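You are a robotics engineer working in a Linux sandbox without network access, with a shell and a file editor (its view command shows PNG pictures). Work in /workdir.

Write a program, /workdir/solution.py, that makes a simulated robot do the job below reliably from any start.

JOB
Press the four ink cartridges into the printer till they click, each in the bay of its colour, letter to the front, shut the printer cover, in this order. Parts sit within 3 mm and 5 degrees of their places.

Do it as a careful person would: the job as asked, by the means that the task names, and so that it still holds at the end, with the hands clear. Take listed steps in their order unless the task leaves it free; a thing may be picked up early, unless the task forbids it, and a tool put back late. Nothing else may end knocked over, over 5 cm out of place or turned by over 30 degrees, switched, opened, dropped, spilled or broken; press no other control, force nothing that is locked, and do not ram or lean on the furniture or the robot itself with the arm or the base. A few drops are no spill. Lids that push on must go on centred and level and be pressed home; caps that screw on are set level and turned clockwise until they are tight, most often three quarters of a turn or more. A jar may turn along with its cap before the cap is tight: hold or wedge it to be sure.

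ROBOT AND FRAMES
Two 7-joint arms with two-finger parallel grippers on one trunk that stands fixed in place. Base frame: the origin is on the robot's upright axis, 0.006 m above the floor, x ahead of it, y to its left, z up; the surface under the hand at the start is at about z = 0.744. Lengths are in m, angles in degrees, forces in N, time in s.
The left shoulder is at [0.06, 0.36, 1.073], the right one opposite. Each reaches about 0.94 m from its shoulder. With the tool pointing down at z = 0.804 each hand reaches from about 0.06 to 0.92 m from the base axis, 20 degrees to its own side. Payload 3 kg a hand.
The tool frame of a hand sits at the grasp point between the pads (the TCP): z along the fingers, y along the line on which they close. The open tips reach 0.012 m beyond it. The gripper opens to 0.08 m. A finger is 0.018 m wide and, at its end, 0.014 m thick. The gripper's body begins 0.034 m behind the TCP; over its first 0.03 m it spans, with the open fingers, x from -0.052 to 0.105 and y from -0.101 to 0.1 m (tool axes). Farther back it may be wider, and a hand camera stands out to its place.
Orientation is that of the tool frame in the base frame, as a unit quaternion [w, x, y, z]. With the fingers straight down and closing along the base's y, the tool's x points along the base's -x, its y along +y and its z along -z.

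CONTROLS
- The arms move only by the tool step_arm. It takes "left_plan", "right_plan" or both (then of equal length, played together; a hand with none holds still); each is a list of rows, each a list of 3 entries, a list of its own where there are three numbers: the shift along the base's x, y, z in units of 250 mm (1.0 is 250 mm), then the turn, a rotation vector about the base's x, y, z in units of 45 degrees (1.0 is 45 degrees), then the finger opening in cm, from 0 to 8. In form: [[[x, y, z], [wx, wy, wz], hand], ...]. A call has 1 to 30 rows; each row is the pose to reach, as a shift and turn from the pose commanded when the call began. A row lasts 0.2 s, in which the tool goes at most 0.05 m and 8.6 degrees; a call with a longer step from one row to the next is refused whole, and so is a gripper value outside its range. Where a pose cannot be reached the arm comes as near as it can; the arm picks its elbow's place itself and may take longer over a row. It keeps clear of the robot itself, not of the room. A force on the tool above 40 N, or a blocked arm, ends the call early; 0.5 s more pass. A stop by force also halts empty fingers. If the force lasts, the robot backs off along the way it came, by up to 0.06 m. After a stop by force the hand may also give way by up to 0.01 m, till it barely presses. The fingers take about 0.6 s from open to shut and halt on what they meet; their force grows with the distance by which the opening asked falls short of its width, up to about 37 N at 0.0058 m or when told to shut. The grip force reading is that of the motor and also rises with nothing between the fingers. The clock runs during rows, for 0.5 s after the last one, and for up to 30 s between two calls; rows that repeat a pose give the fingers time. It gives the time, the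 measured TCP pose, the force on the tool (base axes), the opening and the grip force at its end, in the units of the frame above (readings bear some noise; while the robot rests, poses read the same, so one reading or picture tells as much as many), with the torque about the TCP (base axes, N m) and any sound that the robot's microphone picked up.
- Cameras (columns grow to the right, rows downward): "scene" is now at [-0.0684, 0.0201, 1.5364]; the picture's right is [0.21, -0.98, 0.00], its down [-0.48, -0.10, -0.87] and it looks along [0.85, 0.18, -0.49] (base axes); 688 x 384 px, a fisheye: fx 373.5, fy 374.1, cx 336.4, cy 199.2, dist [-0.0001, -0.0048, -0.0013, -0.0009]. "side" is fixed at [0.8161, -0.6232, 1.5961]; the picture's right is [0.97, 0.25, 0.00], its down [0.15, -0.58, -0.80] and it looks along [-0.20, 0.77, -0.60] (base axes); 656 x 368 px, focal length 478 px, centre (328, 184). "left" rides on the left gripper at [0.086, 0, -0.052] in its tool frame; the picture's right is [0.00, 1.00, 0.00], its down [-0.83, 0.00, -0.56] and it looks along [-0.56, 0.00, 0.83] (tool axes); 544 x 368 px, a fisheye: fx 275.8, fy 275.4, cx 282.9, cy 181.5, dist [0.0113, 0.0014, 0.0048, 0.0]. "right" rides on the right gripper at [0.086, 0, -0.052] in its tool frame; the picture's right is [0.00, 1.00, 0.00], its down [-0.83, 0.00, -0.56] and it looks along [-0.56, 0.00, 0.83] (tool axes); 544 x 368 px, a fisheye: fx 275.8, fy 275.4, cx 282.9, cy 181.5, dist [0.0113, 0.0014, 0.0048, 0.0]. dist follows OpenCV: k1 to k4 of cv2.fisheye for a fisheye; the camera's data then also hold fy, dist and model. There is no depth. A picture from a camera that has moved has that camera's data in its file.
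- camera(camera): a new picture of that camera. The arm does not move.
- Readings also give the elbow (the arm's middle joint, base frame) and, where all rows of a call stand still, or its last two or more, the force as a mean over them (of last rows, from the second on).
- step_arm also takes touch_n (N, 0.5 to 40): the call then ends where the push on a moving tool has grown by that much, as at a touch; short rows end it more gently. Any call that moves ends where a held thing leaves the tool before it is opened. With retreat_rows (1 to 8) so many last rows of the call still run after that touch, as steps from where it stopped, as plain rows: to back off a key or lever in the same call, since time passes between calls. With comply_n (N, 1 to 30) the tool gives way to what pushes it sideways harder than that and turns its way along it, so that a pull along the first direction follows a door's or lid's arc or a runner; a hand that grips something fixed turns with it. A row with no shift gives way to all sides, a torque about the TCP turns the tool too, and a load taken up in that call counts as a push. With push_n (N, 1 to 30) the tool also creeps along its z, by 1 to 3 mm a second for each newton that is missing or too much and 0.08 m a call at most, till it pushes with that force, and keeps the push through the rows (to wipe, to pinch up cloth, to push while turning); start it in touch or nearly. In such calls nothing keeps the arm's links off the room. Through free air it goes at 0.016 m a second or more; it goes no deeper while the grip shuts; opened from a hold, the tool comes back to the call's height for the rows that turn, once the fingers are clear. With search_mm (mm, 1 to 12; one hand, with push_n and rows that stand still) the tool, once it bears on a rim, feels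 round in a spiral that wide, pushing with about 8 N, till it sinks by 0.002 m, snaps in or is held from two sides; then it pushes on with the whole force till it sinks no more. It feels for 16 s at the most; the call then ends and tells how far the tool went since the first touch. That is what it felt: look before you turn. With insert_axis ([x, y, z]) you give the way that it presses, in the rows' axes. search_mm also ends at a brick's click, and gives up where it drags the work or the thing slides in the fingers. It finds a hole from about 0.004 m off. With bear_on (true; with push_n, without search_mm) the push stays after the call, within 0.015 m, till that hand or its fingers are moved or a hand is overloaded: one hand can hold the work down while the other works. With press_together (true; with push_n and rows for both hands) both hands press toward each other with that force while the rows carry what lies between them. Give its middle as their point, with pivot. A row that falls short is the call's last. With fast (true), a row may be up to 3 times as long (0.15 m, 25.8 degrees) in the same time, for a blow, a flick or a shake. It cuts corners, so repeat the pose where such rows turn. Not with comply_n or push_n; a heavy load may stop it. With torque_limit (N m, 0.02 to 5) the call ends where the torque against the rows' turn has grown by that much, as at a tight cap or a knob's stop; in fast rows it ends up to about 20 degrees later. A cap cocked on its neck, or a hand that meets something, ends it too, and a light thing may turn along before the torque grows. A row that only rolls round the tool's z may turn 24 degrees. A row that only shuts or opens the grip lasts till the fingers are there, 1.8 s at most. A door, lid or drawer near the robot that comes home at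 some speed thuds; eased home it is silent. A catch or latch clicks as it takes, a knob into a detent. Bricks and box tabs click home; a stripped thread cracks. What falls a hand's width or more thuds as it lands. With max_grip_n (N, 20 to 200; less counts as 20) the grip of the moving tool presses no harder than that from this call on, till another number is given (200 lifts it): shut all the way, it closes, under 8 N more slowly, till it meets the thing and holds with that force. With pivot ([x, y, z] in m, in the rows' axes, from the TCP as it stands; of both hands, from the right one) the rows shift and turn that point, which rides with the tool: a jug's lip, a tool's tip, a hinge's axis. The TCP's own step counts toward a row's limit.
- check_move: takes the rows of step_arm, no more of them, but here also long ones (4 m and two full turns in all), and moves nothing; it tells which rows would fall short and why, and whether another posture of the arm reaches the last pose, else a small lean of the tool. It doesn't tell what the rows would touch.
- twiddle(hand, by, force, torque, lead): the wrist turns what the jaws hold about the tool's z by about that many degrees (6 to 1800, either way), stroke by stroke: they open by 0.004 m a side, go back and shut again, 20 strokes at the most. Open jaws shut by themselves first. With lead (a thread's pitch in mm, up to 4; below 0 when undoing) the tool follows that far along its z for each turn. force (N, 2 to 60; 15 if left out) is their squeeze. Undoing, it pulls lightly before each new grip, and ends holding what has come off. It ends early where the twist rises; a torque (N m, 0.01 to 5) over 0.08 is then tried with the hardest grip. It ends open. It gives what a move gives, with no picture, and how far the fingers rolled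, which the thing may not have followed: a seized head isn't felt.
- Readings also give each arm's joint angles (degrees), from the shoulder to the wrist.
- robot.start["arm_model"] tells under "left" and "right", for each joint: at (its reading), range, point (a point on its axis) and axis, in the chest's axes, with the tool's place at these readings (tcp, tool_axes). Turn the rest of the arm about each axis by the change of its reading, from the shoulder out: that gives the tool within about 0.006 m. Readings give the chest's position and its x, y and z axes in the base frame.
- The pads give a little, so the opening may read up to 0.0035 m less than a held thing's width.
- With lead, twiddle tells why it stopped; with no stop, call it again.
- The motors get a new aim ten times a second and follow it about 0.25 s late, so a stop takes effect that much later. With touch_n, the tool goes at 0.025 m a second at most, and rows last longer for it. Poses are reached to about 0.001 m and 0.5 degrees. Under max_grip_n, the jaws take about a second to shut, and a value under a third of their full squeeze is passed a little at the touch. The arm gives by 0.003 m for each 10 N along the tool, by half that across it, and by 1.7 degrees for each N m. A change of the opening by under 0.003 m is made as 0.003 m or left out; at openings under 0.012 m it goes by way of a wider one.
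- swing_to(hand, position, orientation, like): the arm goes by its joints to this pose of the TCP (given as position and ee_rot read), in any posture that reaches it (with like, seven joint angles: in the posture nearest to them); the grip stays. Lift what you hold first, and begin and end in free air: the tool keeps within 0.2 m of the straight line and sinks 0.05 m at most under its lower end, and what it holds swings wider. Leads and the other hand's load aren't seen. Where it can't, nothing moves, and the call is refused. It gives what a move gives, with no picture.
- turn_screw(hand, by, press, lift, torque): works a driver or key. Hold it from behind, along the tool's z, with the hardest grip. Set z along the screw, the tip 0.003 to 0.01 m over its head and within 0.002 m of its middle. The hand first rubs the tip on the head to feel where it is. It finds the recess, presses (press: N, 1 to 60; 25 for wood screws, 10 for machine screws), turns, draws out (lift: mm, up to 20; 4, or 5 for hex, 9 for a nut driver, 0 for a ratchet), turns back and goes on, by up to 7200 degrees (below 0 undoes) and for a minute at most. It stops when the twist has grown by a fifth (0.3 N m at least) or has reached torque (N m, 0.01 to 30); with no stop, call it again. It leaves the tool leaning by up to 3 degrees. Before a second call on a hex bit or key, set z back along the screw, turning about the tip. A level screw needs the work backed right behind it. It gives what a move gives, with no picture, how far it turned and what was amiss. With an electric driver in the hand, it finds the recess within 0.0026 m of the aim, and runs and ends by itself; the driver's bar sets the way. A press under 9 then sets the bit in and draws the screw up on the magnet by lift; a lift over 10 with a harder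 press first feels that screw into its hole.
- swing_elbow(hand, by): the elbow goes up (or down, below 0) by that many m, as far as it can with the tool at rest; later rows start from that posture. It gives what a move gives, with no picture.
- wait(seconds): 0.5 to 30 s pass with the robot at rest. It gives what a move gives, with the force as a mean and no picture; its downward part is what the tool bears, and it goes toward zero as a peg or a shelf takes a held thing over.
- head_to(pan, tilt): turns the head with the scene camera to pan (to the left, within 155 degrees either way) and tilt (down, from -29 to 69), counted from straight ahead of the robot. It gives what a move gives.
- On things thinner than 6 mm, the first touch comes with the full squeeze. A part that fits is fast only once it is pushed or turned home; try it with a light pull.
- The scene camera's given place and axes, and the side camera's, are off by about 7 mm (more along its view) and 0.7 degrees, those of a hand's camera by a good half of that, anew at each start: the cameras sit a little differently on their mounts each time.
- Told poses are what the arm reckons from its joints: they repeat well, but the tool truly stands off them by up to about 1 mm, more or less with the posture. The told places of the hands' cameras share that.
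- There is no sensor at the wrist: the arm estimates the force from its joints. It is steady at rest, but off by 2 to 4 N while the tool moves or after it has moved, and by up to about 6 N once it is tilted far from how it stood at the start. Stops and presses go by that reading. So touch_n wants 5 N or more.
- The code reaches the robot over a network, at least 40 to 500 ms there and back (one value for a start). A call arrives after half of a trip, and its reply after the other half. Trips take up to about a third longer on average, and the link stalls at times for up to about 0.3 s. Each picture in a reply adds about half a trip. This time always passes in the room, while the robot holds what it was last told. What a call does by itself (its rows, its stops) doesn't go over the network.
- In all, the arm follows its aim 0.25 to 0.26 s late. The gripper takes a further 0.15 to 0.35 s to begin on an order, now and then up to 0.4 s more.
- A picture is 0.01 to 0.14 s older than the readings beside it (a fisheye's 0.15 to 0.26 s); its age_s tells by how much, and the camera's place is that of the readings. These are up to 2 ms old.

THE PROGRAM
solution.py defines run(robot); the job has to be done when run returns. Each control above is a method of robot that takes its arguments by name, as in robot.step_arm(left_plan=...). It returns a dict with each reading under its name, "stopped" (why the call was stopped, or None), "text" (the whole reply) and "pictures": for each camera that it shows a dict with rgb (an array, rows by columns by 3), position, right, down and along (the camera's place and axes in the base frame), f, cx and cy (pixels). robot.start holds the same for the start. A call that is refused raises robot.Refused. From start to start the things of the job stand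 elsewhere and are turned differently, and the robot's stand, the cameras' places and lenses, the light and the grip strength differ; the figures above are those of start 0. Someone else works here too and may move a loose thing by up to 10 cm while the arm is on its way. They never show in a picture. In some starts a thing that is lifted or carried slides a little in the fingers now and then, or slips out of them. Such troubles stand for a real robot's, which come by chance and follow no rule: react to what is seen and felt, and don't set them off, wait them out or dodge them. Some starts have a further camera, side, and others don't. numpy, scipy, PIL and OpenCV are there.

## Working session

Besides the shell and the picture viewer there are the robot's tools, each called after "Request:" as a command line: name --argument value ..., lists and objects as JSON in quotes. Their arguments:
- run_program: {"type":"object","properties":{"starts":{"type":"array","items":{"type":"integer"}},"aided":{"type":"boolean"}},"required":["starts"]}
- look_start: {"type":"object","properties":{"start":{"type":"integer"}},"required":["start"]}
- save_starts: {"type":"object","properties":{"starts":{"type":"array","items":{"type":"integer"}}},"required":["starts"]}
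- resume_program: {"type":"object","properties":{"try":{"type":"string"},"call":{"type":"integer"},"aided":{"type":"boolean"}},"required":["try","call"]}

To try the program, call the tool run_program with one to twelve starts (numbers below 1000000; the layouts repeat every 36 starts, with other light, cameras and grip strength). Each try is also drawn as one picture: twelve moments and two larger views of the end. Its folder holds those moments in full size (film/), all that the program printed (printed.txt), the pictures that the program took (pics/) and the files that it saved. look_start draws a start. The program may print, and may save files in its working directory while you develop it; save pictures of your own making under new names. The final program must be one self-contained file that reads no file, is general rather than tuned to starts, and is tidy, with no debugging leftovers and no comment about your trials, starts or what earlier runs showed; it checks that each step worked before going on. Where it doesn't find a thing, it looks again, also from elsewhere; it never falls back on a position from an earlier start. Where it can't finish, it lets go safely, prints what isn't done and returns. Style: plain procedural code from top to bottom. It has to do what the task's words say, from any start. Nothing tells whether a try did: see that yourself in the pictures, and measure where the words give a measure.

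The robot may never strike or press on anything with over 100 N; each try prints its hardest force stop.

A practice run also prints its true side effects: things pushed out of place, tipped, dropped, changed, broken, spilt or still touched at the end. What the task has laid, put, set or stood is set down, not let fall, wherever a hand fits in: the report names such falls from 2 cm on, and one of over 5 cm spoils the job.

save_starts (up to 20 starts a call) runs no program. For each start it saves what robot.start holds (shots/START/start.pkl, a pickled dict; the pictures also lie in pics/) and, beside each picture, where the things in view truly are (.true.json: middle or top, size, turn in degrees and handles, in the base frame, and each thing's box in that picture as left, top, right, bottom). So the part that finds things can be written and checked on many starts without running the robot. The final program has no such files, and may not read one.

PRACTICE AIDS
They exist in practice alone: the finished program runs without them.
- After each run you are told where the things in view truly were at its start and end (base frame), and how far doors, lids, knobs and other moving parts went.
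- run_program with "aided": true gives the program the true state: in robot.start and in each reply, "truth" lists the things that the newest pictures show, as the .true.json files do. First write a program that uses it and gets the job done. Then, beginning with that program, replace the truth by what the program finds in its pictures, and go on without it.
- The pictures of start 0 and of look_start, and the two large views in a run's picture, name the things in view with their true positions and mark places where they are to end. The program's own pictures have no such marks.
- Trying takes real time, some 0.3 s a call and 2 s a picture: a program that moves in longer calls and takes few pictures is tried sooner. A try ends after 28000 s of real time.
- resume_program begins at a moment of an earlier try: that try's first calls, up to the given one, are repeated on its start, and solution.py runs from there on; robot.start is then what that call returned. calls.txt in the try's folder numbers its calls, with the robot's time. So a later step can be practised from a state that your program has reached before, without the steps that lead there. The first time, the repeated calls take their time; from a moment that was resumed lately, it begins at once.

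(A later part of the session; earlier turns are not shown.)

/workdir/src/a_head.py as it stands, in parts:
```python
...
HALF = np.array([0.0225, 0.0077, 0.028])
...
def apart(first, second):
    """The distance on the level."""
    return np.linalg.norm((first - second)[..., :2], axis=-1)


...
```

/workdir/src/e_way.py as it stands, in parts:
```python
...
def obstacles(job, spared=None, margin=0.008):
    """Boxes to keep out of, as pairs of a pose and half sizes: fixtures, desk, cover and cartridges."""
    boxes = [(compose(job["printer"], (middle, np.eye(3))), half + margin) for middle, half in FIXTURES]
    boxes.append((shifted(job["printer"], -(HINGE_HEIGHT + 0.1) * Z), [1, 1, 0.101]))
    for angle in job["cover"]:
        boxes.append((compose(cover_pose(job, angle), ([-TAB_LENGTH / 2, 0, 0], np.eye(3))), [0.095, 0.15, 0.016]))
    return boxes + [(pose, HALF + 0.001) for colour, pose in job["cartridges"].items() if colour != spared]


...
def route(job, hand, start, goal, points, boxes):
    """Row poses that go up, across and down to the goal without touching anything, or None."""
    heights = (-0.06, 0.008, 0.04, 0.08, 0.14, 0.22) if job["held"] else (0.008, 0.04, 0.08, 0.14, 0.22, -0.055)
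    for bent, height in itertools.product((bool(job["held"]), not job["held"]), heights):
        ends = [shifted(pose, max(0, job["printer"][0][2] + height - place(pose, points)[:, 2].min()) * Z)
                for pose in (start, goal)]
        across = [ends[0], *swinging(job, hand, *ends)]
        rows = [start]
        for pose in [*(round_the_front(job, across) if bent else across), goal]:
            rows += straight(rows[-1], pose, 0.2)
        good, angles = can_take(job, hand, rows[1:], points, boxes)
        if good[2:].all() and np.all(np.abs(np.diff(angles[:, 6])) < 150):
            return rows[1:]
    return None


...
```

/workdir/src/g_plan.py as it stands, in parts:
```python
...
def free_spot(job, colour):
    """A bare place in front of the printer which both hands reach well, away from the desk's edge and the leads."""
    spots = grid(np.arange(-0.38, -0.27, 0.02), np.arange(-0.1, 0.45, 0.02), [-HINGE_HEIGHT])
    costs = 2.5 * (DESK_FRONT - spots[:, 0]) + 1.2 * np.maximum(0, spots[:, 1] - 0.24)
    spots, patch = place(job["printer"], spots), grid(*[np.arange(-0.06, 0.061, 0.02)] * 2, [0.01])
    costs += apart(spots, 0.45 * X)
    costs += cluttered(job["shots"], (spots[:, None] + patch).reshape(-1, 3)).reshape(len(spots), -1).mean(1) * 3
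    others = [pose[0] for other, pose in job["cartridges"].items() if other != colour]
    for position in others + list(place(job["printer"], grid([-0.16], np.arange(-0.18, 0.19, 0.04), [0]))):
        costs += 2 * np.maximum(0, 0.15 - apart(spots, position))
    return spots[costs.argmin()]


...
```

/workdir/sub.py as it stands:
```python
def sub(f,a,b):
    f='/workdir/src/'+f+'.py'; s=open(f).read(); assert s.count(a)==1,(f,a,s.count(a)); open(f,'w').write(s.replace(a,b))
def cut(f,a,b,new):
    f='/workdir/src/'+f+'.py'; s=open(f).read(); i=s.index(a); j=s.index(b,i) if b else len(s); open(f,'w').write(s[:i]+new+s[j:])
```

```bash
cd /workdir && python - <<'E'
from sub import *
sub('g_plan','    costs += apart(spots, 0.45 * X)\n','    costs += 0.4 * apart(spots, 0.45 * X)\n')
sub('e_way','''    return boxes + [(pose, HALF + 0.001) for colour, pose in job["cartridges"].items() if colour != spared]
''','''    room = HALF + (0.012 if job["held"] else 0.001)
    return boxes + [(pose, room) for colour, pose in job["cartridges"].items() if colour != spared]
''')
sub('e_way','''    heights = (-0.06, 0.008, 0.04, 0.08, 0.14, 0.22) if job["held"] else (0.008, 0.04, 0.08, 0.14, 0.22, -0.055)
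''','''    over_printer = 0.008, 0.04, 0.08, 0.14, 0.22
    heights = (-0.1, -0.06, *over_printer) if job["held"] else (*over_printer, -0.055)
''')
E
sed -i "s/line.append(f\"@{p\[0\]:.0f},{p\[1\]:.0f},/line.append(f\"^{100*(job['top']-desk_height(job)):.0f}@{p[0]:.0f},{p[1]:.0f},/" t54.py
run() { (OMP_NUM_THREADS=1 python t54.py 0 "$@" > v/o0.txt & OMP_NUM_THREADS=1 python t54.py 1 "$@" > v/o1.txt; wait); cat v/o0.txt v/o1.txt | sort -n; }
run 026 019 021 023 > v/o.txt; grep -c '!!' v/o.txt; awk '!s[$1]++' v/o.txt | sed 's/ ^21 / /g; s/ ^21$//'
```

```text
0
0 | y Ry-6 | m Lx-0 ^11@-30,12,91 Ry-0 | c Lx-12(0.1) ^12@-30,24,90(0.1) Ry+0
1 | y Ry+0 | b Ry-0 | m Ry+0 | c Lx-0 ^11@-28,24,100 Ry-0
2 | y Ry+0 | b Ry+0 | m Lx+0 ^11@-28,26,80 Ry+0 | c Lx-24(0.3) ^12@-28,26,94(0.1) Ry-0
3 | y Ry-0 | b Ry-0 | m Lx-0 ^11@-30,16,91 Ry-0 | c Lx+0 ^11@-30,22,90 Ry+0
4 | y Ry-12 | b Ry-0 | m Ry+0 | c Lx-0 ^12@-28,24,91 Ry-0
5 | b Ry-0 | m Lx-0 ^11@-28,26,92 Ry+0 | c Lx-18(0.1) ^12@-28,26,77(0.1) Ry-0 | y Rz+12 ^8@-28,26,-165 Lx-24r ^8@-28,26,120(1.3) Ry+0
7 | b Ry-0 | m Lx-0 ^10@-30,24,92 Ry+0 | c Lx-18(0.3) ^12@-28,24,77(0.3) Ry-0 | y Lz+0(0.4) ^7@-28,24,-134 Lx-24r ^8@-28,24,1 Ry-0
8 | y Lx-0 ^11@-28,24,82 Ry+0 | b Lx-0 ^11@-28,24,96 Ry+0 | m Lx-0 ^11@-28,24,81 Ry-0 | c Lx-12(0.2) ^12@-28,24,96 Ry+0
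9 | y Ry+0 | m Lx-0 ^11@-30,22,87 Ry-0 | c Lx-18(0.1) ^12@-30,22,85 Ry+0 | b Rx-24r(0.3) ^8@-28,24,164(0.3) Ry-0
10 | y Lx+6 ^11@-28,24,87 Ry+0 | b Lx+6 ^12@-28,24,87 Ry+0 | m Lx-0 ^12@-28,24,87 Ry+0 | c Lx+24(0.1) ^13@-28,24,88 Ry-0
13 | y Ry-12 | m Lx+0 ^11@-28,24,94 Ry+0 | c Lx-24(0.2) ^13@-28,24,92 Ry+0 | b Rx-24r ^8@-28,24,-158 Ry-0
14 | b Ry+12 | m Lx-0 ^11@-28,24,90 Ry+0 | c Lx-12 ^12@-28,24,90 Ry+0 | y Lx-24r(0.6) ^8@-28,24,-3 Ry-0
16 | y Ry+0 | m Ry+0 | c Ry+0 ^10@-30,16,109 Ry-0 | b Rz+12 ^16@-30,16,157 Lx-24r ^8@-30,16,172[2.5] Ry-0
17 | y Lx+0 ^11@-28,24,86 Ry-0 | b Ry+12 | m Ry-12 | c Lx-0 ^11@-28,24,86 Ry-0
18 | y Lx+0 ^11@-28,24,80 Ry+0 | m Lx-0 ^11@-28,24,80 Ry-0 | c Lx-18(0.2) ^12@-28,24,94 Ry-0 | b Rx-24r ^8@-28,24,-174(0.1) Ry+0
19 | y Rx+0 ^11@-28,22,83 Ry+0 | b Ry-5 | m Lx+0 ^11@-28,24,83 Ry-0 | c Lx-6 ^11@-28,24,97 Ry-0
20 | y Ry+0 | b Ry-0 | m Ry+0 | c Ry-0
21 | y Ry+0 | b Ry-0 | c Lx+0 ^12@-28,24,92 Ry-0 | m Rx-15 ^12@-28,24,-157 Ry+0
22 | y Ly-0 ^12@-30,8,90 Ry+0 | b Lx-0 ^12@-30,8,90 Ry+0 | m Lx-0 ^12@-30,8,91 Ry-0 | c Ry+30 ^11@-30,8,91 Ry+0
23 | y Ry-12 | b Ry+6 | m Ry+0 | c Lx-0 ^12@-28,24,88 Ry-0
24 | y Lx+0 ^12@-30,22,88 Ry+0 | b Ry+6 | m Ry+0 | c Ry-0
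25 | y Ry-12 | b Ry+12 | m Lx-0 ^10@-28,24,89 Ry-0 | c Lx-18(0.4) ^12@-28,24,89 Ry+0
26 | y Ry+0 | b Ry-0 | m Lx-0 ^11@-28,24,80 Ry+0 | c Lx-18(0.2) ^12@-28,24,79(0.1) Ry-0
27 | y Ry+0 | m Ry+0 | c Ry-0 ^12@-32,12,71 Ry+0
28 | y Ry+0 | b Ry+0 | m Ry+0 | c Ry+0 ^11@-32,16,118 Ry+0
29 | y Ry-0 | m Ry-0
30 | y Rx+0 ^19@-30,4,90 Ry+0 | b Ry-8 | m Ry-0 | c Lx-0 ^12@-30,8,88 Ry-0
31 | y Ry+0 | b Ry-0 | m Ry+0 | c Lx-0 ^11@-28,24,95 Ry-0
33 | y Ry+0 | b Ry-0 | m Lx+0 ^10@-28,26,91 Ry+0 | c Lx-24(0.3) ^13@-28,26,91 Ry-0
34 | b Ry+0 | m Rx-0 ^11@-28,26,89 Ry+0 | c Lx-12(0.1) ^10@-28,26,88 Ry-0 | y Rx+48r(0.6) ^8@-28,26,114(0.2) Ry-0
35 | y Ry-6 | b Ry-0 | m Lx-0 ^11@-30,24,91 Ry-0 | c Lx-6 ^12@-28,24,91 Ry+0
```

```bash
cd /workdir && md5sum solution.py keep/final_028.py && wc -l solution.py && ls && ls src keep && cat build.sh && diff -r src keep/src_027
```

```text
795edb709cbddbe3c61c614073386974  solution.py
795edb709cbddbe3c61c614073386974  keep/final_028.py
1353 solution.py
ba0.py
ba1.py
ba2.py
ba3.py
ba4.py
ba5.pkl
ba5.py
build.sh
cam.py
dev.py
fg.py
keep
lg.sh
lib0.py
mont.py
mount0.npy
par.sh
pics
runs
shots
show.py
sim0.py
sim1.py
sim2.py
solution.py
src
start0
sub.py
summ.py
t1.py
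t10.py
t11.py
t12.py
t13.py
t14.py
t15.py
t16.py
t17.py
t18.py
t19.py
t2.py
t20.py
t21.py
t22.py
t23.py
t24.py
t25.py
t26.py
t27.py
t28.py
t29.py
t3.py
t30.py
t31.py
t32.py
t33.py
t34.py
t35.py
t36.py
t37.py
t38.py
t39.py
t4.py
t40.py
t41.py
t42.py
t43.py
t44.py
t45.py
t46.py
t47.py
t48.py
t49.py
t5.py
t50.py
t51.py
t52.py
t53.py
t54.py
t6.py
t7.py
t8.py
t9.py
top.py
tr.sh
v
vw.py
keep:
final_028.py
src_019
src_023
src_026
src_027

src:
a_head.py
b_arm.py
c_see.py
d_find.py
e_way.py
f_look.py
g_plan.py
h_carry.py
j_cover.py
w_run.py
x_collect.py
y_debug.py
z_bay.py
z_resume.py
z_scatter.py
z_survey.py
#!/bin/bash
# ./build.sh            final program (LOG and dev lines stripped);  ./build.sh y_debug z_x   with development parts
cd /workdir; cat src/[a-w]_*.py > solution.py
if [ $# = 0 ]; then sed -i '/^ *LOG(/d; /^ *job\["dev/d' solution.py; else sed -i '/print(f"Setback/d' solution.py; fi
for f in "$@"; do cat src/$f.py >> solution.py; done; python -m pyflakes solution.py 2>/dev/null; python -c "import solution"; wc -l solution.py
diff -r src/a_head.py keep/src_027/a_head.py
30a31
> COVER_HALF_WIDTH = 0.138
diff -r src/e_way.py keep/src_027/e_way.py
41,42c41
<     room = HALF + (0.012 if job["held"] else 0.001)
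<     return boxes + [(pose, room) for colour, pose in job["cartridges"].items() if colour != spared]
---
>     return boxes + [(pose, HALF + 0.001) for colour, pose in job["cartridges"].items() if colour != spared]
75,76c74
<     over_printer = 0.008, 0.04, 0.08, 0.14, 0.22
<     heights = (-0.1, -0.06, *over_printer) if job["held"] else (*over_printer, -0.055)
---
>     heights = (-0.06, 0.008, 0.04, 0.08, 0.14, 0.22) if job["held"] else (0.008, 0.04, 0.08, 0.14, 0.22, -0.055)
diff -r src/g_plan.py keep/src_027/g_plan.py
73c73
<     costs += 0.4 * apart(spots, 0.45 * X)
---
>     costs += apart(spots, 0.45 * X)
```

```bash
cd /workdir && sed -n 1,480p solution.py
```

```text
"""Press four ink cartridges into the bays of their colours, then shut the printer cover.

Lengths are in metres and angles in degrees. A pose is a pair (position, 3x3 axes).
Printer frame: origin in the middle of the cover's hinge, x to the back, y to the left, z up.
Cartridge frame: origin in the middle of the body, axes like the printer's when it sits in its bay.
"""
import functools
import itertools

import cv2
import numpy as np
from scipy.spatial.transform import Rotation

X, Y, Z = np.eye(3)
DOWN = np.diag([-1.0, 1.0, -1.0])       # fingers down, hand camera toward the robot
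SIDE = {"left": 1, "right": -1}

# The robot.
TIP = 0.012                             # finger tips beyond the TCP
LENS = np.array([0.0866, 0.0, -0.052])  # hand camera in the tool frame, as drawn
LENS_AXES = Rotation.from_euler("xyz", [-34.2, 0, 90], degrees=True).as_matrix()
HOVER = 0.06                            # height over a grip from which the hand looks and goes down

# The printer.
HINGE_HEIGHT = 0.139                    # over the desk
CARRIAGE = np.array([-0.0734, -0.051, -0.042])   # top of the carriage, amid the four bays
BAY_Y = {"black": 0.039, "cyan": 0.013, "magenta": -0.013, "yellow": -0.039}
LABEL_X = -0.0335                       # colour labels, from the middle of the bays
SEATED = 0.031                          # top of a latched cartridge over the carriage
COVER_LENGTH = 0.151
TAB_LENGTH = 0.166

# The workplace. What is fixed on the desk is given as boxes in the printer's frame: middle and half sizes.
DESK = 0.75                             # rough height, only to begin looking
DESK_FRONT = -0.47                      # from the hinge
PRINTER = np.array([[-0.03, 0.0, -0.071], [0.13, 0.178, 0.068]])
SCREEN = np.array([[0.1, -0.41, -0.039], [0.4, 0.02, 0.1]])
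DEVICES = np.array([[0.06, 0.68, -0.108], [0.065, 0.315, 0.031]])
FIXTURES = PRINTER, SCREEN, DEVICES

# The cartridges.
HALF = np.array([0.0225, 0.0077, 0.028])
LABEL_MIDDLE = 0.008                    # the white label on the top, behind the middle
FLIPS = [np.diag(signs) for signs in ([1, 1, 1], [1, -1, -1], [-1, 1, -1], [-1, -1, 1])]   # these keep its shape
CHAMFER = 0.0015                        # round the foot
HOLDER_FLOOR = 0.005                    # a cartridge in the holder stands this much over the desk

# Weights of red, green and blue that bring out each colour.
BRIGHT = np.ones(3) / 3
INK = {"black": -BRIGHT, "cyan": np.array([-1, 0.5, 0.5]),
       "magenta": np.array([0.5, -1, 0.5]), "yellow": np.array([0.5, 0.5, -1])}


class Trouble(Exception):
    """A step cannot be done."""


# ---------------------------------------------------------------- geometry

def turn(axis, degrees):
    return Rotation.from_rotvec(np.asarray(axis, float) * degrees, degrees=True).as_matrix()


def turn_vector(axes):
    return Rotation.from_matrix(axes).as_rotvec(degrees=True)


def unit(vector):
    return vector / (np.linalg.norm(vector, axis=-1, keepdims=True) + 1e-12)


def heading(vector):
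    return np.degrees(np.arctan2(vector[..., 1], vector[..., 0]))


def apart(first, second):
    """The distance on the level."""
    return np.linalg.norm((first - second)[..., :2], axis=-1)


def angle_between(first, second):
    return np.degrees(np.arccos(np.clip(first @ second, -1, 1)))


def nearest_axis(axes, direction):
    return max([*axes.T, *-axes.T], key=direction.dot)


def squared(axes, direction):
    """The axes, turned a little so that the nearest of them lies along the direction."""
    nearest = nearest_axis(axes, direction)
    return turn(unit(np.cross(nearest, direction)), angle_between(nearest, direction)) @ axes


def compose(outer, inner):
    return outer[0] + outer[1] @ inner[0], outer[1] @ inner[1]


def invert(pose):
    return -pose[0] @ pose[1], pose[1].T


def shifted(pose, shift):
    return pose[0] + shift, pose[1]


def place(pose, points):
    """Points of the pose's own frame, in the outer frame."""
    return pose[0] + np.asarray(points, float) @ pose[1].T


def local(pose, points):
    """Points of the outer frame, in the pose's own frame."""
    return (np.asarray(points, float) - pose[0]) @ pose[1]


def grid(*ranges):
    return np.array(list(itertools.product(*ranges)), float)


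# ---------------------------------------------------------------- the arms

def shoulder(job, hand):
    return job["chest"] + job["arms"][hand]["point"][0]


def arm_chain(job, hand, angles):
    """For rows of joint angles: the joints' points and axes, the TCP and the tool's axes."""
    arm = job["arms"][hand]
    spin = np.tile(np.eye(3), (len(angles), 1, 1))
    shift = np.tile(job["chest"], (len(angles), 1))
    points, axes = [], []
    for point, axis, change in zip(arm["point"], arm["axis"], (angles - arm["at"]).T):
        points.append(spin @ point + shift)
        axes.append(spin @ axis)
        spin = spin @ turn(np.outer(change, axis), 1)
        shift = points[-1] - spin @ point
    return np.stack(points, 1), np.stack(axes, 1), spin @ arm["tcp"] + shift, spin @ arm["tool_axes"].T


def arm_postures(job, hand, poses):
    """Elbow-up joint angles for tool poses, the joints' points, and which poses are well within reach."""
    goal = np.array([pose[0] for pose in poses])
    goal_axes = np.array([pose[1] for pose in poses])
    bearing = heading(goal - shoulder(job, hand))
    angles = np.tile([0.0, 25.0, 0.0, 95.0, 0.0, 60.0, 0.0], (len(poses), 1))
    angles[:, 0] = -SIDE[hand] * bearing
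    angles[:, 6] = SIDE[hand] * (heading(goal_axes[:, :, 1]) - 90 - bearing)
    relaxing = np.array([0, 0, 0.3, 0, 0.1, 0, 0])
    for step in range(30):
        points, axes, tcp, tool = arm_chain(job, hand, angles)
        miss = np.hstack([goal - tcp, 0.2 * np.radians(turn_vector(goal_axes @ tool.transpose(0, 2, 1)))])
        slopes = np.concatenate([np.cross(axes, tcp[:, None] - points), 0.2 * axes], 2)
        ease = -np.radians(angles) * relaxing * (step < 22)
        rest = miss - np.einsum("nj,njk->nk", ease, slopes)
        normal = slopes.transpose(0, 2, 1) @ slopes + 2e-4 * np.eye(6)
        change = np.degrees(ease + (slopes @ np.linalg.solve(normal, rest[..., None]))[..., 0])
        angles += change / np.maximum(1, np.abs(change).max(1, keepdims=True) / 20)
    angles[:, 6] = (angles[:, 6] + 225) % 360 - 225
    low, high = job["arms"][hand]["range"].T
    good = (np.linalg.norm(miss, axis=1) < 0.002) & (np.abs(angles[:, 2]) < 50) & (angles[:, 3] > 43)
    return angles, points, good & np.all((angles > low + 5) & (angles < high - 5), 1)


def awkwardness(angles):
    """A cost for a posture with a nearly stretched elbow, or a wrist that is nearly straight or rolled far."""
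    return (max(0, 65 - angles[3]) / 100 + min(2.5, max(0, abs(angles[4]) - 50) / 12 + max(0, 14 - angles[5]) / 3)
            + abs(angles[6] + 45) / 2000)


def tool_pose(job, hand):
    w, x, y, z = job["reading"][hand + "_ee_rot"]
    return np.array(job["reading"][hand + "_position"]), Rotation.from_quat([x, y, z, w]).as_matrix()


def joint_angles(job, hand):
    return np.array(job["reading"][hand + "_joint angles"])


def grip_width(job, hand):
    return job["reading"][hand + "_grip_width"]


def note(job, reply):
    job["reading"] = reply
    job["heard"] += str(reply.get("heard") or "")


def settle(job, hand):
    """Let the arm come to rest, and reckon further moves from where it truly is."""
    note(job, job["robot"].wait(seconds=0.6))
    job["aim"][hand] = tool_pose(job, hand)


def follow(job, hand, poses, **options):
    """Lead the tool through poses, one a row. Returns why it was stopped, or None."""
    for first in range(0, len(poses), 30):
        position, axes = job["aim"][hand]
        part = poses[first:first + 30]
        rows = [[((p - position) / 0.25).tolist(), (turn_vector(a @ axes.T) / 45).tolist(),
                 100 * job["opening"][hand]] for p, a in part]
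        note(job, job["robot"].step_arm(**{hand + "_plan": rows}, **options))
        job["aim"][hand] = part[-1]
        fell_short = np.linalg.norm(tool_pose(job, hand)[0] - part[-1][0]) > 0.02
        stopped = job["reading"]["stopped"] or ("the arm fell short" if fell_short else None)
        if stopped or "push_n" in options:
            settle(job, hand)
        if job["held"] and (grip_width(job, hand) < 0.01 or job["reading"][hand + "_grip_force"] < 3):
            job["opening"][hand], job["held"] = opening_for(job["held"]), None
            raise Trouble(f"the {job['colour']} cartridge slipped out of the fingers")
        if stopped:
            return stopped
    return None


def straight(start, goal, speed):
    """Evenly spaced row poses along the straight way from start to goal."""
    shift, spin = goal[0] - start[0], turn_vector(goal[1] @ start[1].T)
    count = int(max(np.linalg.norm(shift) / (0.2 * speed), np.linalg.norm(spin) / 7) + 1)
    return [(start[0] + shift * k / count, turn(spin, k / count) @ start[1]) for k in range(1, count + 1)]


def move(job, hand, goal, speed=0.1, **options):
    return follow(job, hand, straight(job["aim"][hand], goal, speed), **options)


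def lift(job, hand, height, speed=0.06):
    return move(job, hand, shifted(job["aim"][hand], height * Z), speed)


def lower(job, hand, goal, speed=0.025):
    """Go down to the goal unless something is felt twice running. Returns how far above it the tool has stayed."""
    if move(job, hand, goal, speed, touch_n=7):
        move(job, hand, goal, 0.012, touch_n=11)
    return tool_pose(job, hand)[0][2] - goal[0][2]


def set_fingers(job, hand, opening):
    if opening != job["opening"][hand]:
        job["opening"][hand] = opening
        follow(job, hand, [job["aim"][hand]] * 3)


def swinging(job, hand, start, goal):
    """Row poses from start to goal that turn the hand the way round which its last joint allows."""
    ends = []
    for position, axes in (start, goal):
        lean = unit(np.cross(axes[:, 2], Z)) * angle_between(axes[:, 2], -Z)
        middle = heading(position - shoulder(job, hand)) - 45 * SIDE[hand]
        yaw = heading((turn(lean, -1) @ axes)[:, 1]) - 90
        ends.append(np.r_[position, lean, middle + (yaw - middle + 180) % 360 - 180])
    change = ends[1] - ends[0]
    count = int(max(np.linalg.norm(change[:3]) / 0.035, np.linalg.norm(change[3:]) / 6.5) + 1)
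    rows = [ends[0] + change * k / count for k in range(1, count + 1)]
    return [(row[:3], turn(row[3:6], 1) @ turn(Z, row[6]) @ DOWN) for row in rows]


def new_job(robot):
    start = robot.start
    job = {"robot": robot, "reading": start, "heard": "", "chest": np.array(start["chest position"]),
           "arms": {hand: {key: np.array(value) for key, value in start["arm_model"][hand].items()} for hand in SIDE},
           "opening": {hand: 0.08 for hand in SIDE}, "mount": {hand: (LENS, LENS_AXES) for hand in SIDE},
           "printer": None, "cover": [100, 110, 120, 130], "cartridges": {}, "held": None, "colour": None, "out": None,
           "ruled out": {colour: [] for colour in BAY_Y}, "failed grips": {colour: [] for colour in BAY_Y},
           "shots": [], "seated": [], "setbacks": []}
    job["aim"] = {hand: tool_pose(job, hand) for hand in SIDE}
    return job


# ---------------------------------------------------------------- fitting outlines to pictures

def develop(job, hand, picture, tool, width):
    """A hand camera's picture, white-balanced, with the pose of the tool and of the camera."""
    rgb = cv2.GaussianBlur(picture["rgb"].astype(np.float32), (0, 0), 0.7)
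    rgb /= np.percentile(rgb, 75, axis=(0, 1)).astype(np.float32)
    return {"rgb": rgb, "lens": picture, "hand": hand, "tool": tool, "width": width,
            "camera": compose(tool, job["mount"][hand])}


def photograph(job, hand):
    settle(job, hand)
    picture = job["robot"].camera(camera=hand)["pictures"][hand]
    return develop(job, hand, picture, tool_pose(job, hand), grip_width(job, hand))


def project(shot, points):
    """Pixels of points of the base frame in a fisheye picture."""
    lens, seen = shot["lens"], local(shot["camera"], points)
    off_axis = np.hypot(seen[..., 0], seen[..., 1]) + 1e-12
    angle = np.arctan2(off_axis, seen[..., 2])
    scale = angle * np.polyval([*lens["dist"][::-1], 1], angle ** 2) / off_axis
    return seen[..., :2] * scale[..., None] * [lens["f"], lens["fy"]] + [lens["cx"], lens["cy"]]


def sample(image, pixels, outside=0):
    """The image's values at a two-dimensional array of pixels."""
    if not pixels.size:
        return np.zeros(pixels.shape[:2] + image.shape[2:])
    return cv2.remap(image, pixels.astype(np.float32), None, cv2.INTER_LINEAR, borderValue=(outside,) * 3)


def edge(start, end, inward, facing, contrast, rim=False, either_way=False):
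    """Samples along an edge, one a row. Inward, the colour changes by contrast; a rim shows only as silhouette."""
    count = max(3, int(np.linalg.norm(np.subtract(end, start)) / 0.003))
    points = np.linspace(start, end, 2 * count + 1)[1::2]
    return np.hstack([points, np.tile(np.r_[inward, facing, contrast, rim, either_way], (count, 1))])


def rectangle(middle, half, facing, contrast, **kind):
    """The four edges of a rectangle that is square to the axes."""
    first, second = np.eye(3)[np.abs(facing) < 0.5]
    sides = [(sign * across, along) for across, along in ((first, second), (second, first)) for sign in (1, -1)]
    return np.vstack([edge(middle - (inward + along) * half, middle - (inward - along) * half,
                           inward, facing, contrast, **kind) for inward, along in sides])


def in_picture(shot, points):
    pixels = project(shot, points)
    return np.all((pixels > 8) & (pixels < np.array(shot["rgb"].shape[1::-1]) - 8), 1)


def visible(shot, pose, edges):
    toward = unit(local(pose, shot["camera"][0]) - edges[:, :3])
    shown = ((np.sum(toward * edges[:, 6:9], 1) > 0.3 * (1 - edges[:, 12]))
             & (np.sum(toward * edges[:, 3:6], 1) > edges[:, 12] - 1)
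             & (np.abs(np.sum(toward * np.cross(edges[:, 3:6], edges[:, 6:9]), 1)) < 0.95))
    return edges[shown & in_picture(shot, place(pose, edges[:, :3]))]


def nudged(pose, change):
    return compose(pose, (change[:3], turn(change[3:], 1)))


def edge_misses(shot, pose, edges, reach):
    """How far each edge sample lies from the picture's edge, how clear that is, and how the pose moves it."""
    points, inward = edges[:, :3], edges[:, 3:6]
    pixels = project(shot, place(pose, points))
    along = project(shot, place(pose, points + 1e-4 * np.cross(inward, edges[:, 6:9]))) - pixels
    across = unit(along[:, ::-1] * [1, -1])
    across *= np.sign(np.sum(across * (project(shot, place(pose, points + 1e-4 * inward)) - pixels), 1))[:, None]
    steps = np.arange(-reach - 1.5, reach + 1.6, 0.5)
    colours = sample(shot["rgb"], pixels[:, None] + steps[:, None] * across[:, None])
    level = np.einsum("nsc,nc->ns", colours, edges[:, 9:12])
    rise = level[:, 4:] - level[:, :-4]
    rise = np.where(edges[:, [13]], np.abs(rise), rise)
    best = 1 + np.argmax((rise * np.exp(-0.5 * (steps[2:-2] / reach) ** 2))[:, 1:-1], 1)
    before, peak, after = (rise[np.arange(len(rise)), best + k] for k in (-1, 0, 1))
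    miss = steps[best + 2] + np.clip(0.25 * (after - before) / np.maximum(2 * peak - before - after, 1e-6), -1, 1)
    clear = np.clip(peak / (0.03 + 0.1 * colours.mean((1, 2))) - 0.3, 0, 1)
    slopes = [np.sum((project(shot, place(nudged(pose, step), points)) - pixels) * across, 1) / 1e-5
              for step in 1e-5 * np.eye(6)]
    return miss, clear, np.stack(slopes, 1)


def fit(shots, edges, pose, spread, reaches):
    """Refine a pose, known to within spread (shifts, then turns), seeking its edges within reaches of pixels.

    Returns the pose and the share of the edges that the pictures bear out.
    """
    change, support = np.zeros(6), 0.0
    for reach in reaches:
        now = nudged(pose, change)
        shown = [(shot, visible(shot, now, edges)) for shot in shots]
        found = [edge_misses(shot, now, part, reach) for shot, part in shown if len(part)]
        if not found:
            return pose, 0.0
        miss, clear, slopes = (np.concatenate(part) for part in zip(*found))
        stiffness, step = np.diag(4 / np.square(spread)), np.zeros(6)
        for tolerance in (reach, reach / 2, reach / 4):
            weighted = slopes.T * clear / (1 + ((miss - slopes @ step) / tolerance) ** 2)
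            step = np.linalg.solve(weighted @ slopes + stiffness, weighted @ miss - stiffness @ change)
        change += step
        support = np.mean(clear * (np.abs(miss - slopes @ step) < 1.2))
    return nudged(pose, change), support


def agreement(shots, edges, positions, axes, gap):
    """For each position: the edge samples whose two sides, gap apart, show the contrast, less those that don't."""
    total = np.zeros(len(positions))
    points, inward, facing = (edges[:, k:k + 3] @ axes.T for k in (0, 3, 6))
    step = unit(inward - edges[:, [12]] * facing) * gap / 2
    for shot in shots:
        toward = unit(shot["camera"][0] - positions)
        shown = (toward @ facing.T > 0.3 * (1 - edges[:, 12])) & (toward @ inward.T > edges[:, 12] - 1)
        used = shown.any(0)
        if used.any():
            inner, outer = (sample(shot["rgb"], project(shot, positions[:, None] + side[used]), np.nan)
                            for side in (points + step, points - step))
            rise = np.sum((inner - outer) * edges[used, 9:12], 2) / (0.04 + 0.12 * (inner + outer) @ BRIGHT)
            rise = np.where(edges[used, 13], np.abs(rise) - 0.3, rise)
            total += np.nansum((np.tanh(rise) - 0.25) * shown[:, used], 1)
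    return total


def best_poses(shots, edges, positions, orientations, gap, count=1):
    """Of all pairs of a position and an orientation, those that agree best with the pictures."""
    scores = np.array([agreement(shots, edges, positions, axes, gap) for axes in orientations])
    best = []
    while len(best) < count and np.isfinite(scores).any():
        row, column = np.unravel_index(scores.argmax(), scores.shape)
        best.append((positions[column], orientations[row]))
        scores[:, np.linalg.norm(positions - positions[column], axis=1) < 0.011] = -np.inf
    return best


def finger_edges(width):
    """The outline of the dark finger pads, in the tool frame."""
    edges = []
    for side in (1, -1):
        back, front = side * (width / 2 + 0.009), side * (width / 2 + 0.001)
        edges += [edge([0.009, back, -0.005], [0.009, back, 0.01], -side * Y, X, -BRIGHT),
                  edge([0.009, back, -0.005], [-0.009, back, -0.005], -side * Y, -Z, -BRIGHT),
                  edge([0.009, back, 0.01], [0.009, front, 0.01], -Z, X, -BRIGHT),
                  edge([-0.009, back, -0.005], [-0.009, front, -0.005], X, -Z, -BRIGHT)]
    return np.vstack(edges)


def calibrate(job, hand, shots):
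    """Find how the camera sits on the hand from the fingers in its pictures. Returns whether they were seen."""
    mount, edges = job["mount"][hand], finger_edges(shots[0]["width"])
    views = [dict(shot, camera=mount) for shot in shots]
    fingers, = best_poses(views, edges, grid(*[np.arange(-0.014, 0.0141, 0.001)] * 3), [np.eye(3)], 0.002)
    fingers, support = fit(views, edges, fingers, [0.005] * 3 + [0.5] * 3, (3, 2, 2, 2))
    if support < 0.5:
        return False
    job["mount"][hand] = compose(invert(fingers), mount)
    for shot in shots:
        shot["camera"] = compose(shot["tool"], job["mount"][hand])
    return True


# ---------------------------------------------------------------- finding things in pictures

def inked(shots, positions, colour):
    """Which positions have this colour close by in most of the pictures that show them."""
    levels = []
    for shot in shots:
        ink = cv2.dilate(shot["rgb"] @ INK[colour].astype(np.float32), np.ones((7, 7)))
        levels.append(sample(ink, project(shot, positions)[None], np.nan)[0])
    levels = np.array(levels) - (-0.55 if colour == "black" else 0.15)
    return (levels > 0).sum(0) > (levels < 0).sum(0)


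def plain(shots, positions):
    """Which positions lie amid an evenly coloured patch in some picture."""
    return np.any([sample(shot["plain"], project(shot, positions)[None])[0] > 0.5 for shot in shots], 0)


def turned(axes, axis, angles):
    return [turn(axis, angle) @ axes for angle in angles]


def carriage_edges():
    """The colour labels and the dark mouths of the bays, from the middle of the magenta label."""
    edges = []
    for colour, y in BAY_Y.items():
        label = (y - BAY_Y["magenta"]) * Y
        edges += [rectangle(label, [0.009, 0.011, 0], Z, BRIGHT),
                  rectangle(label, [0.0077, 0.0097, 0], Z, INK[colour]),
                  rectangle(label - LABEL_X * X, [0.023, 0.008, 0], Z, -2 * BRIGHT)]
    return np.vstack(edges)


def find_carriage(shot):
    """The pose of the magenta label on the carriage, and the share of the carriage's edges borne out."""
    spots = grid(np.arange(0.45, 1.0, 0.004), np.arange(-0.65, 0.25, 0.004), [DESK + HINGE_HEIGHT + CARRIAGE[2]])
    edges = carriage_edges()
    guesses = best_poses([shot], edges[::2], spots[inked([shot], spots, "magenta")],
                         turned(np.eye(3), Z, range(-32, 33, 4)), 0.005, 3)
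    fits = [fit([shot], edges, guess, [0.01] * 3 + [0.1, 0.1, 5], (3, 2, 2, 2)) for guess in guesses]
    return max(fits, key=lambda result: result[1], default=(None, 0.0))


def on_its_side(axes):
    return abs(axes[2, 1]) > 0.55


def upright(axes):
    return axes[2, 2] > 0.7 and not on_its_side(axes)
```

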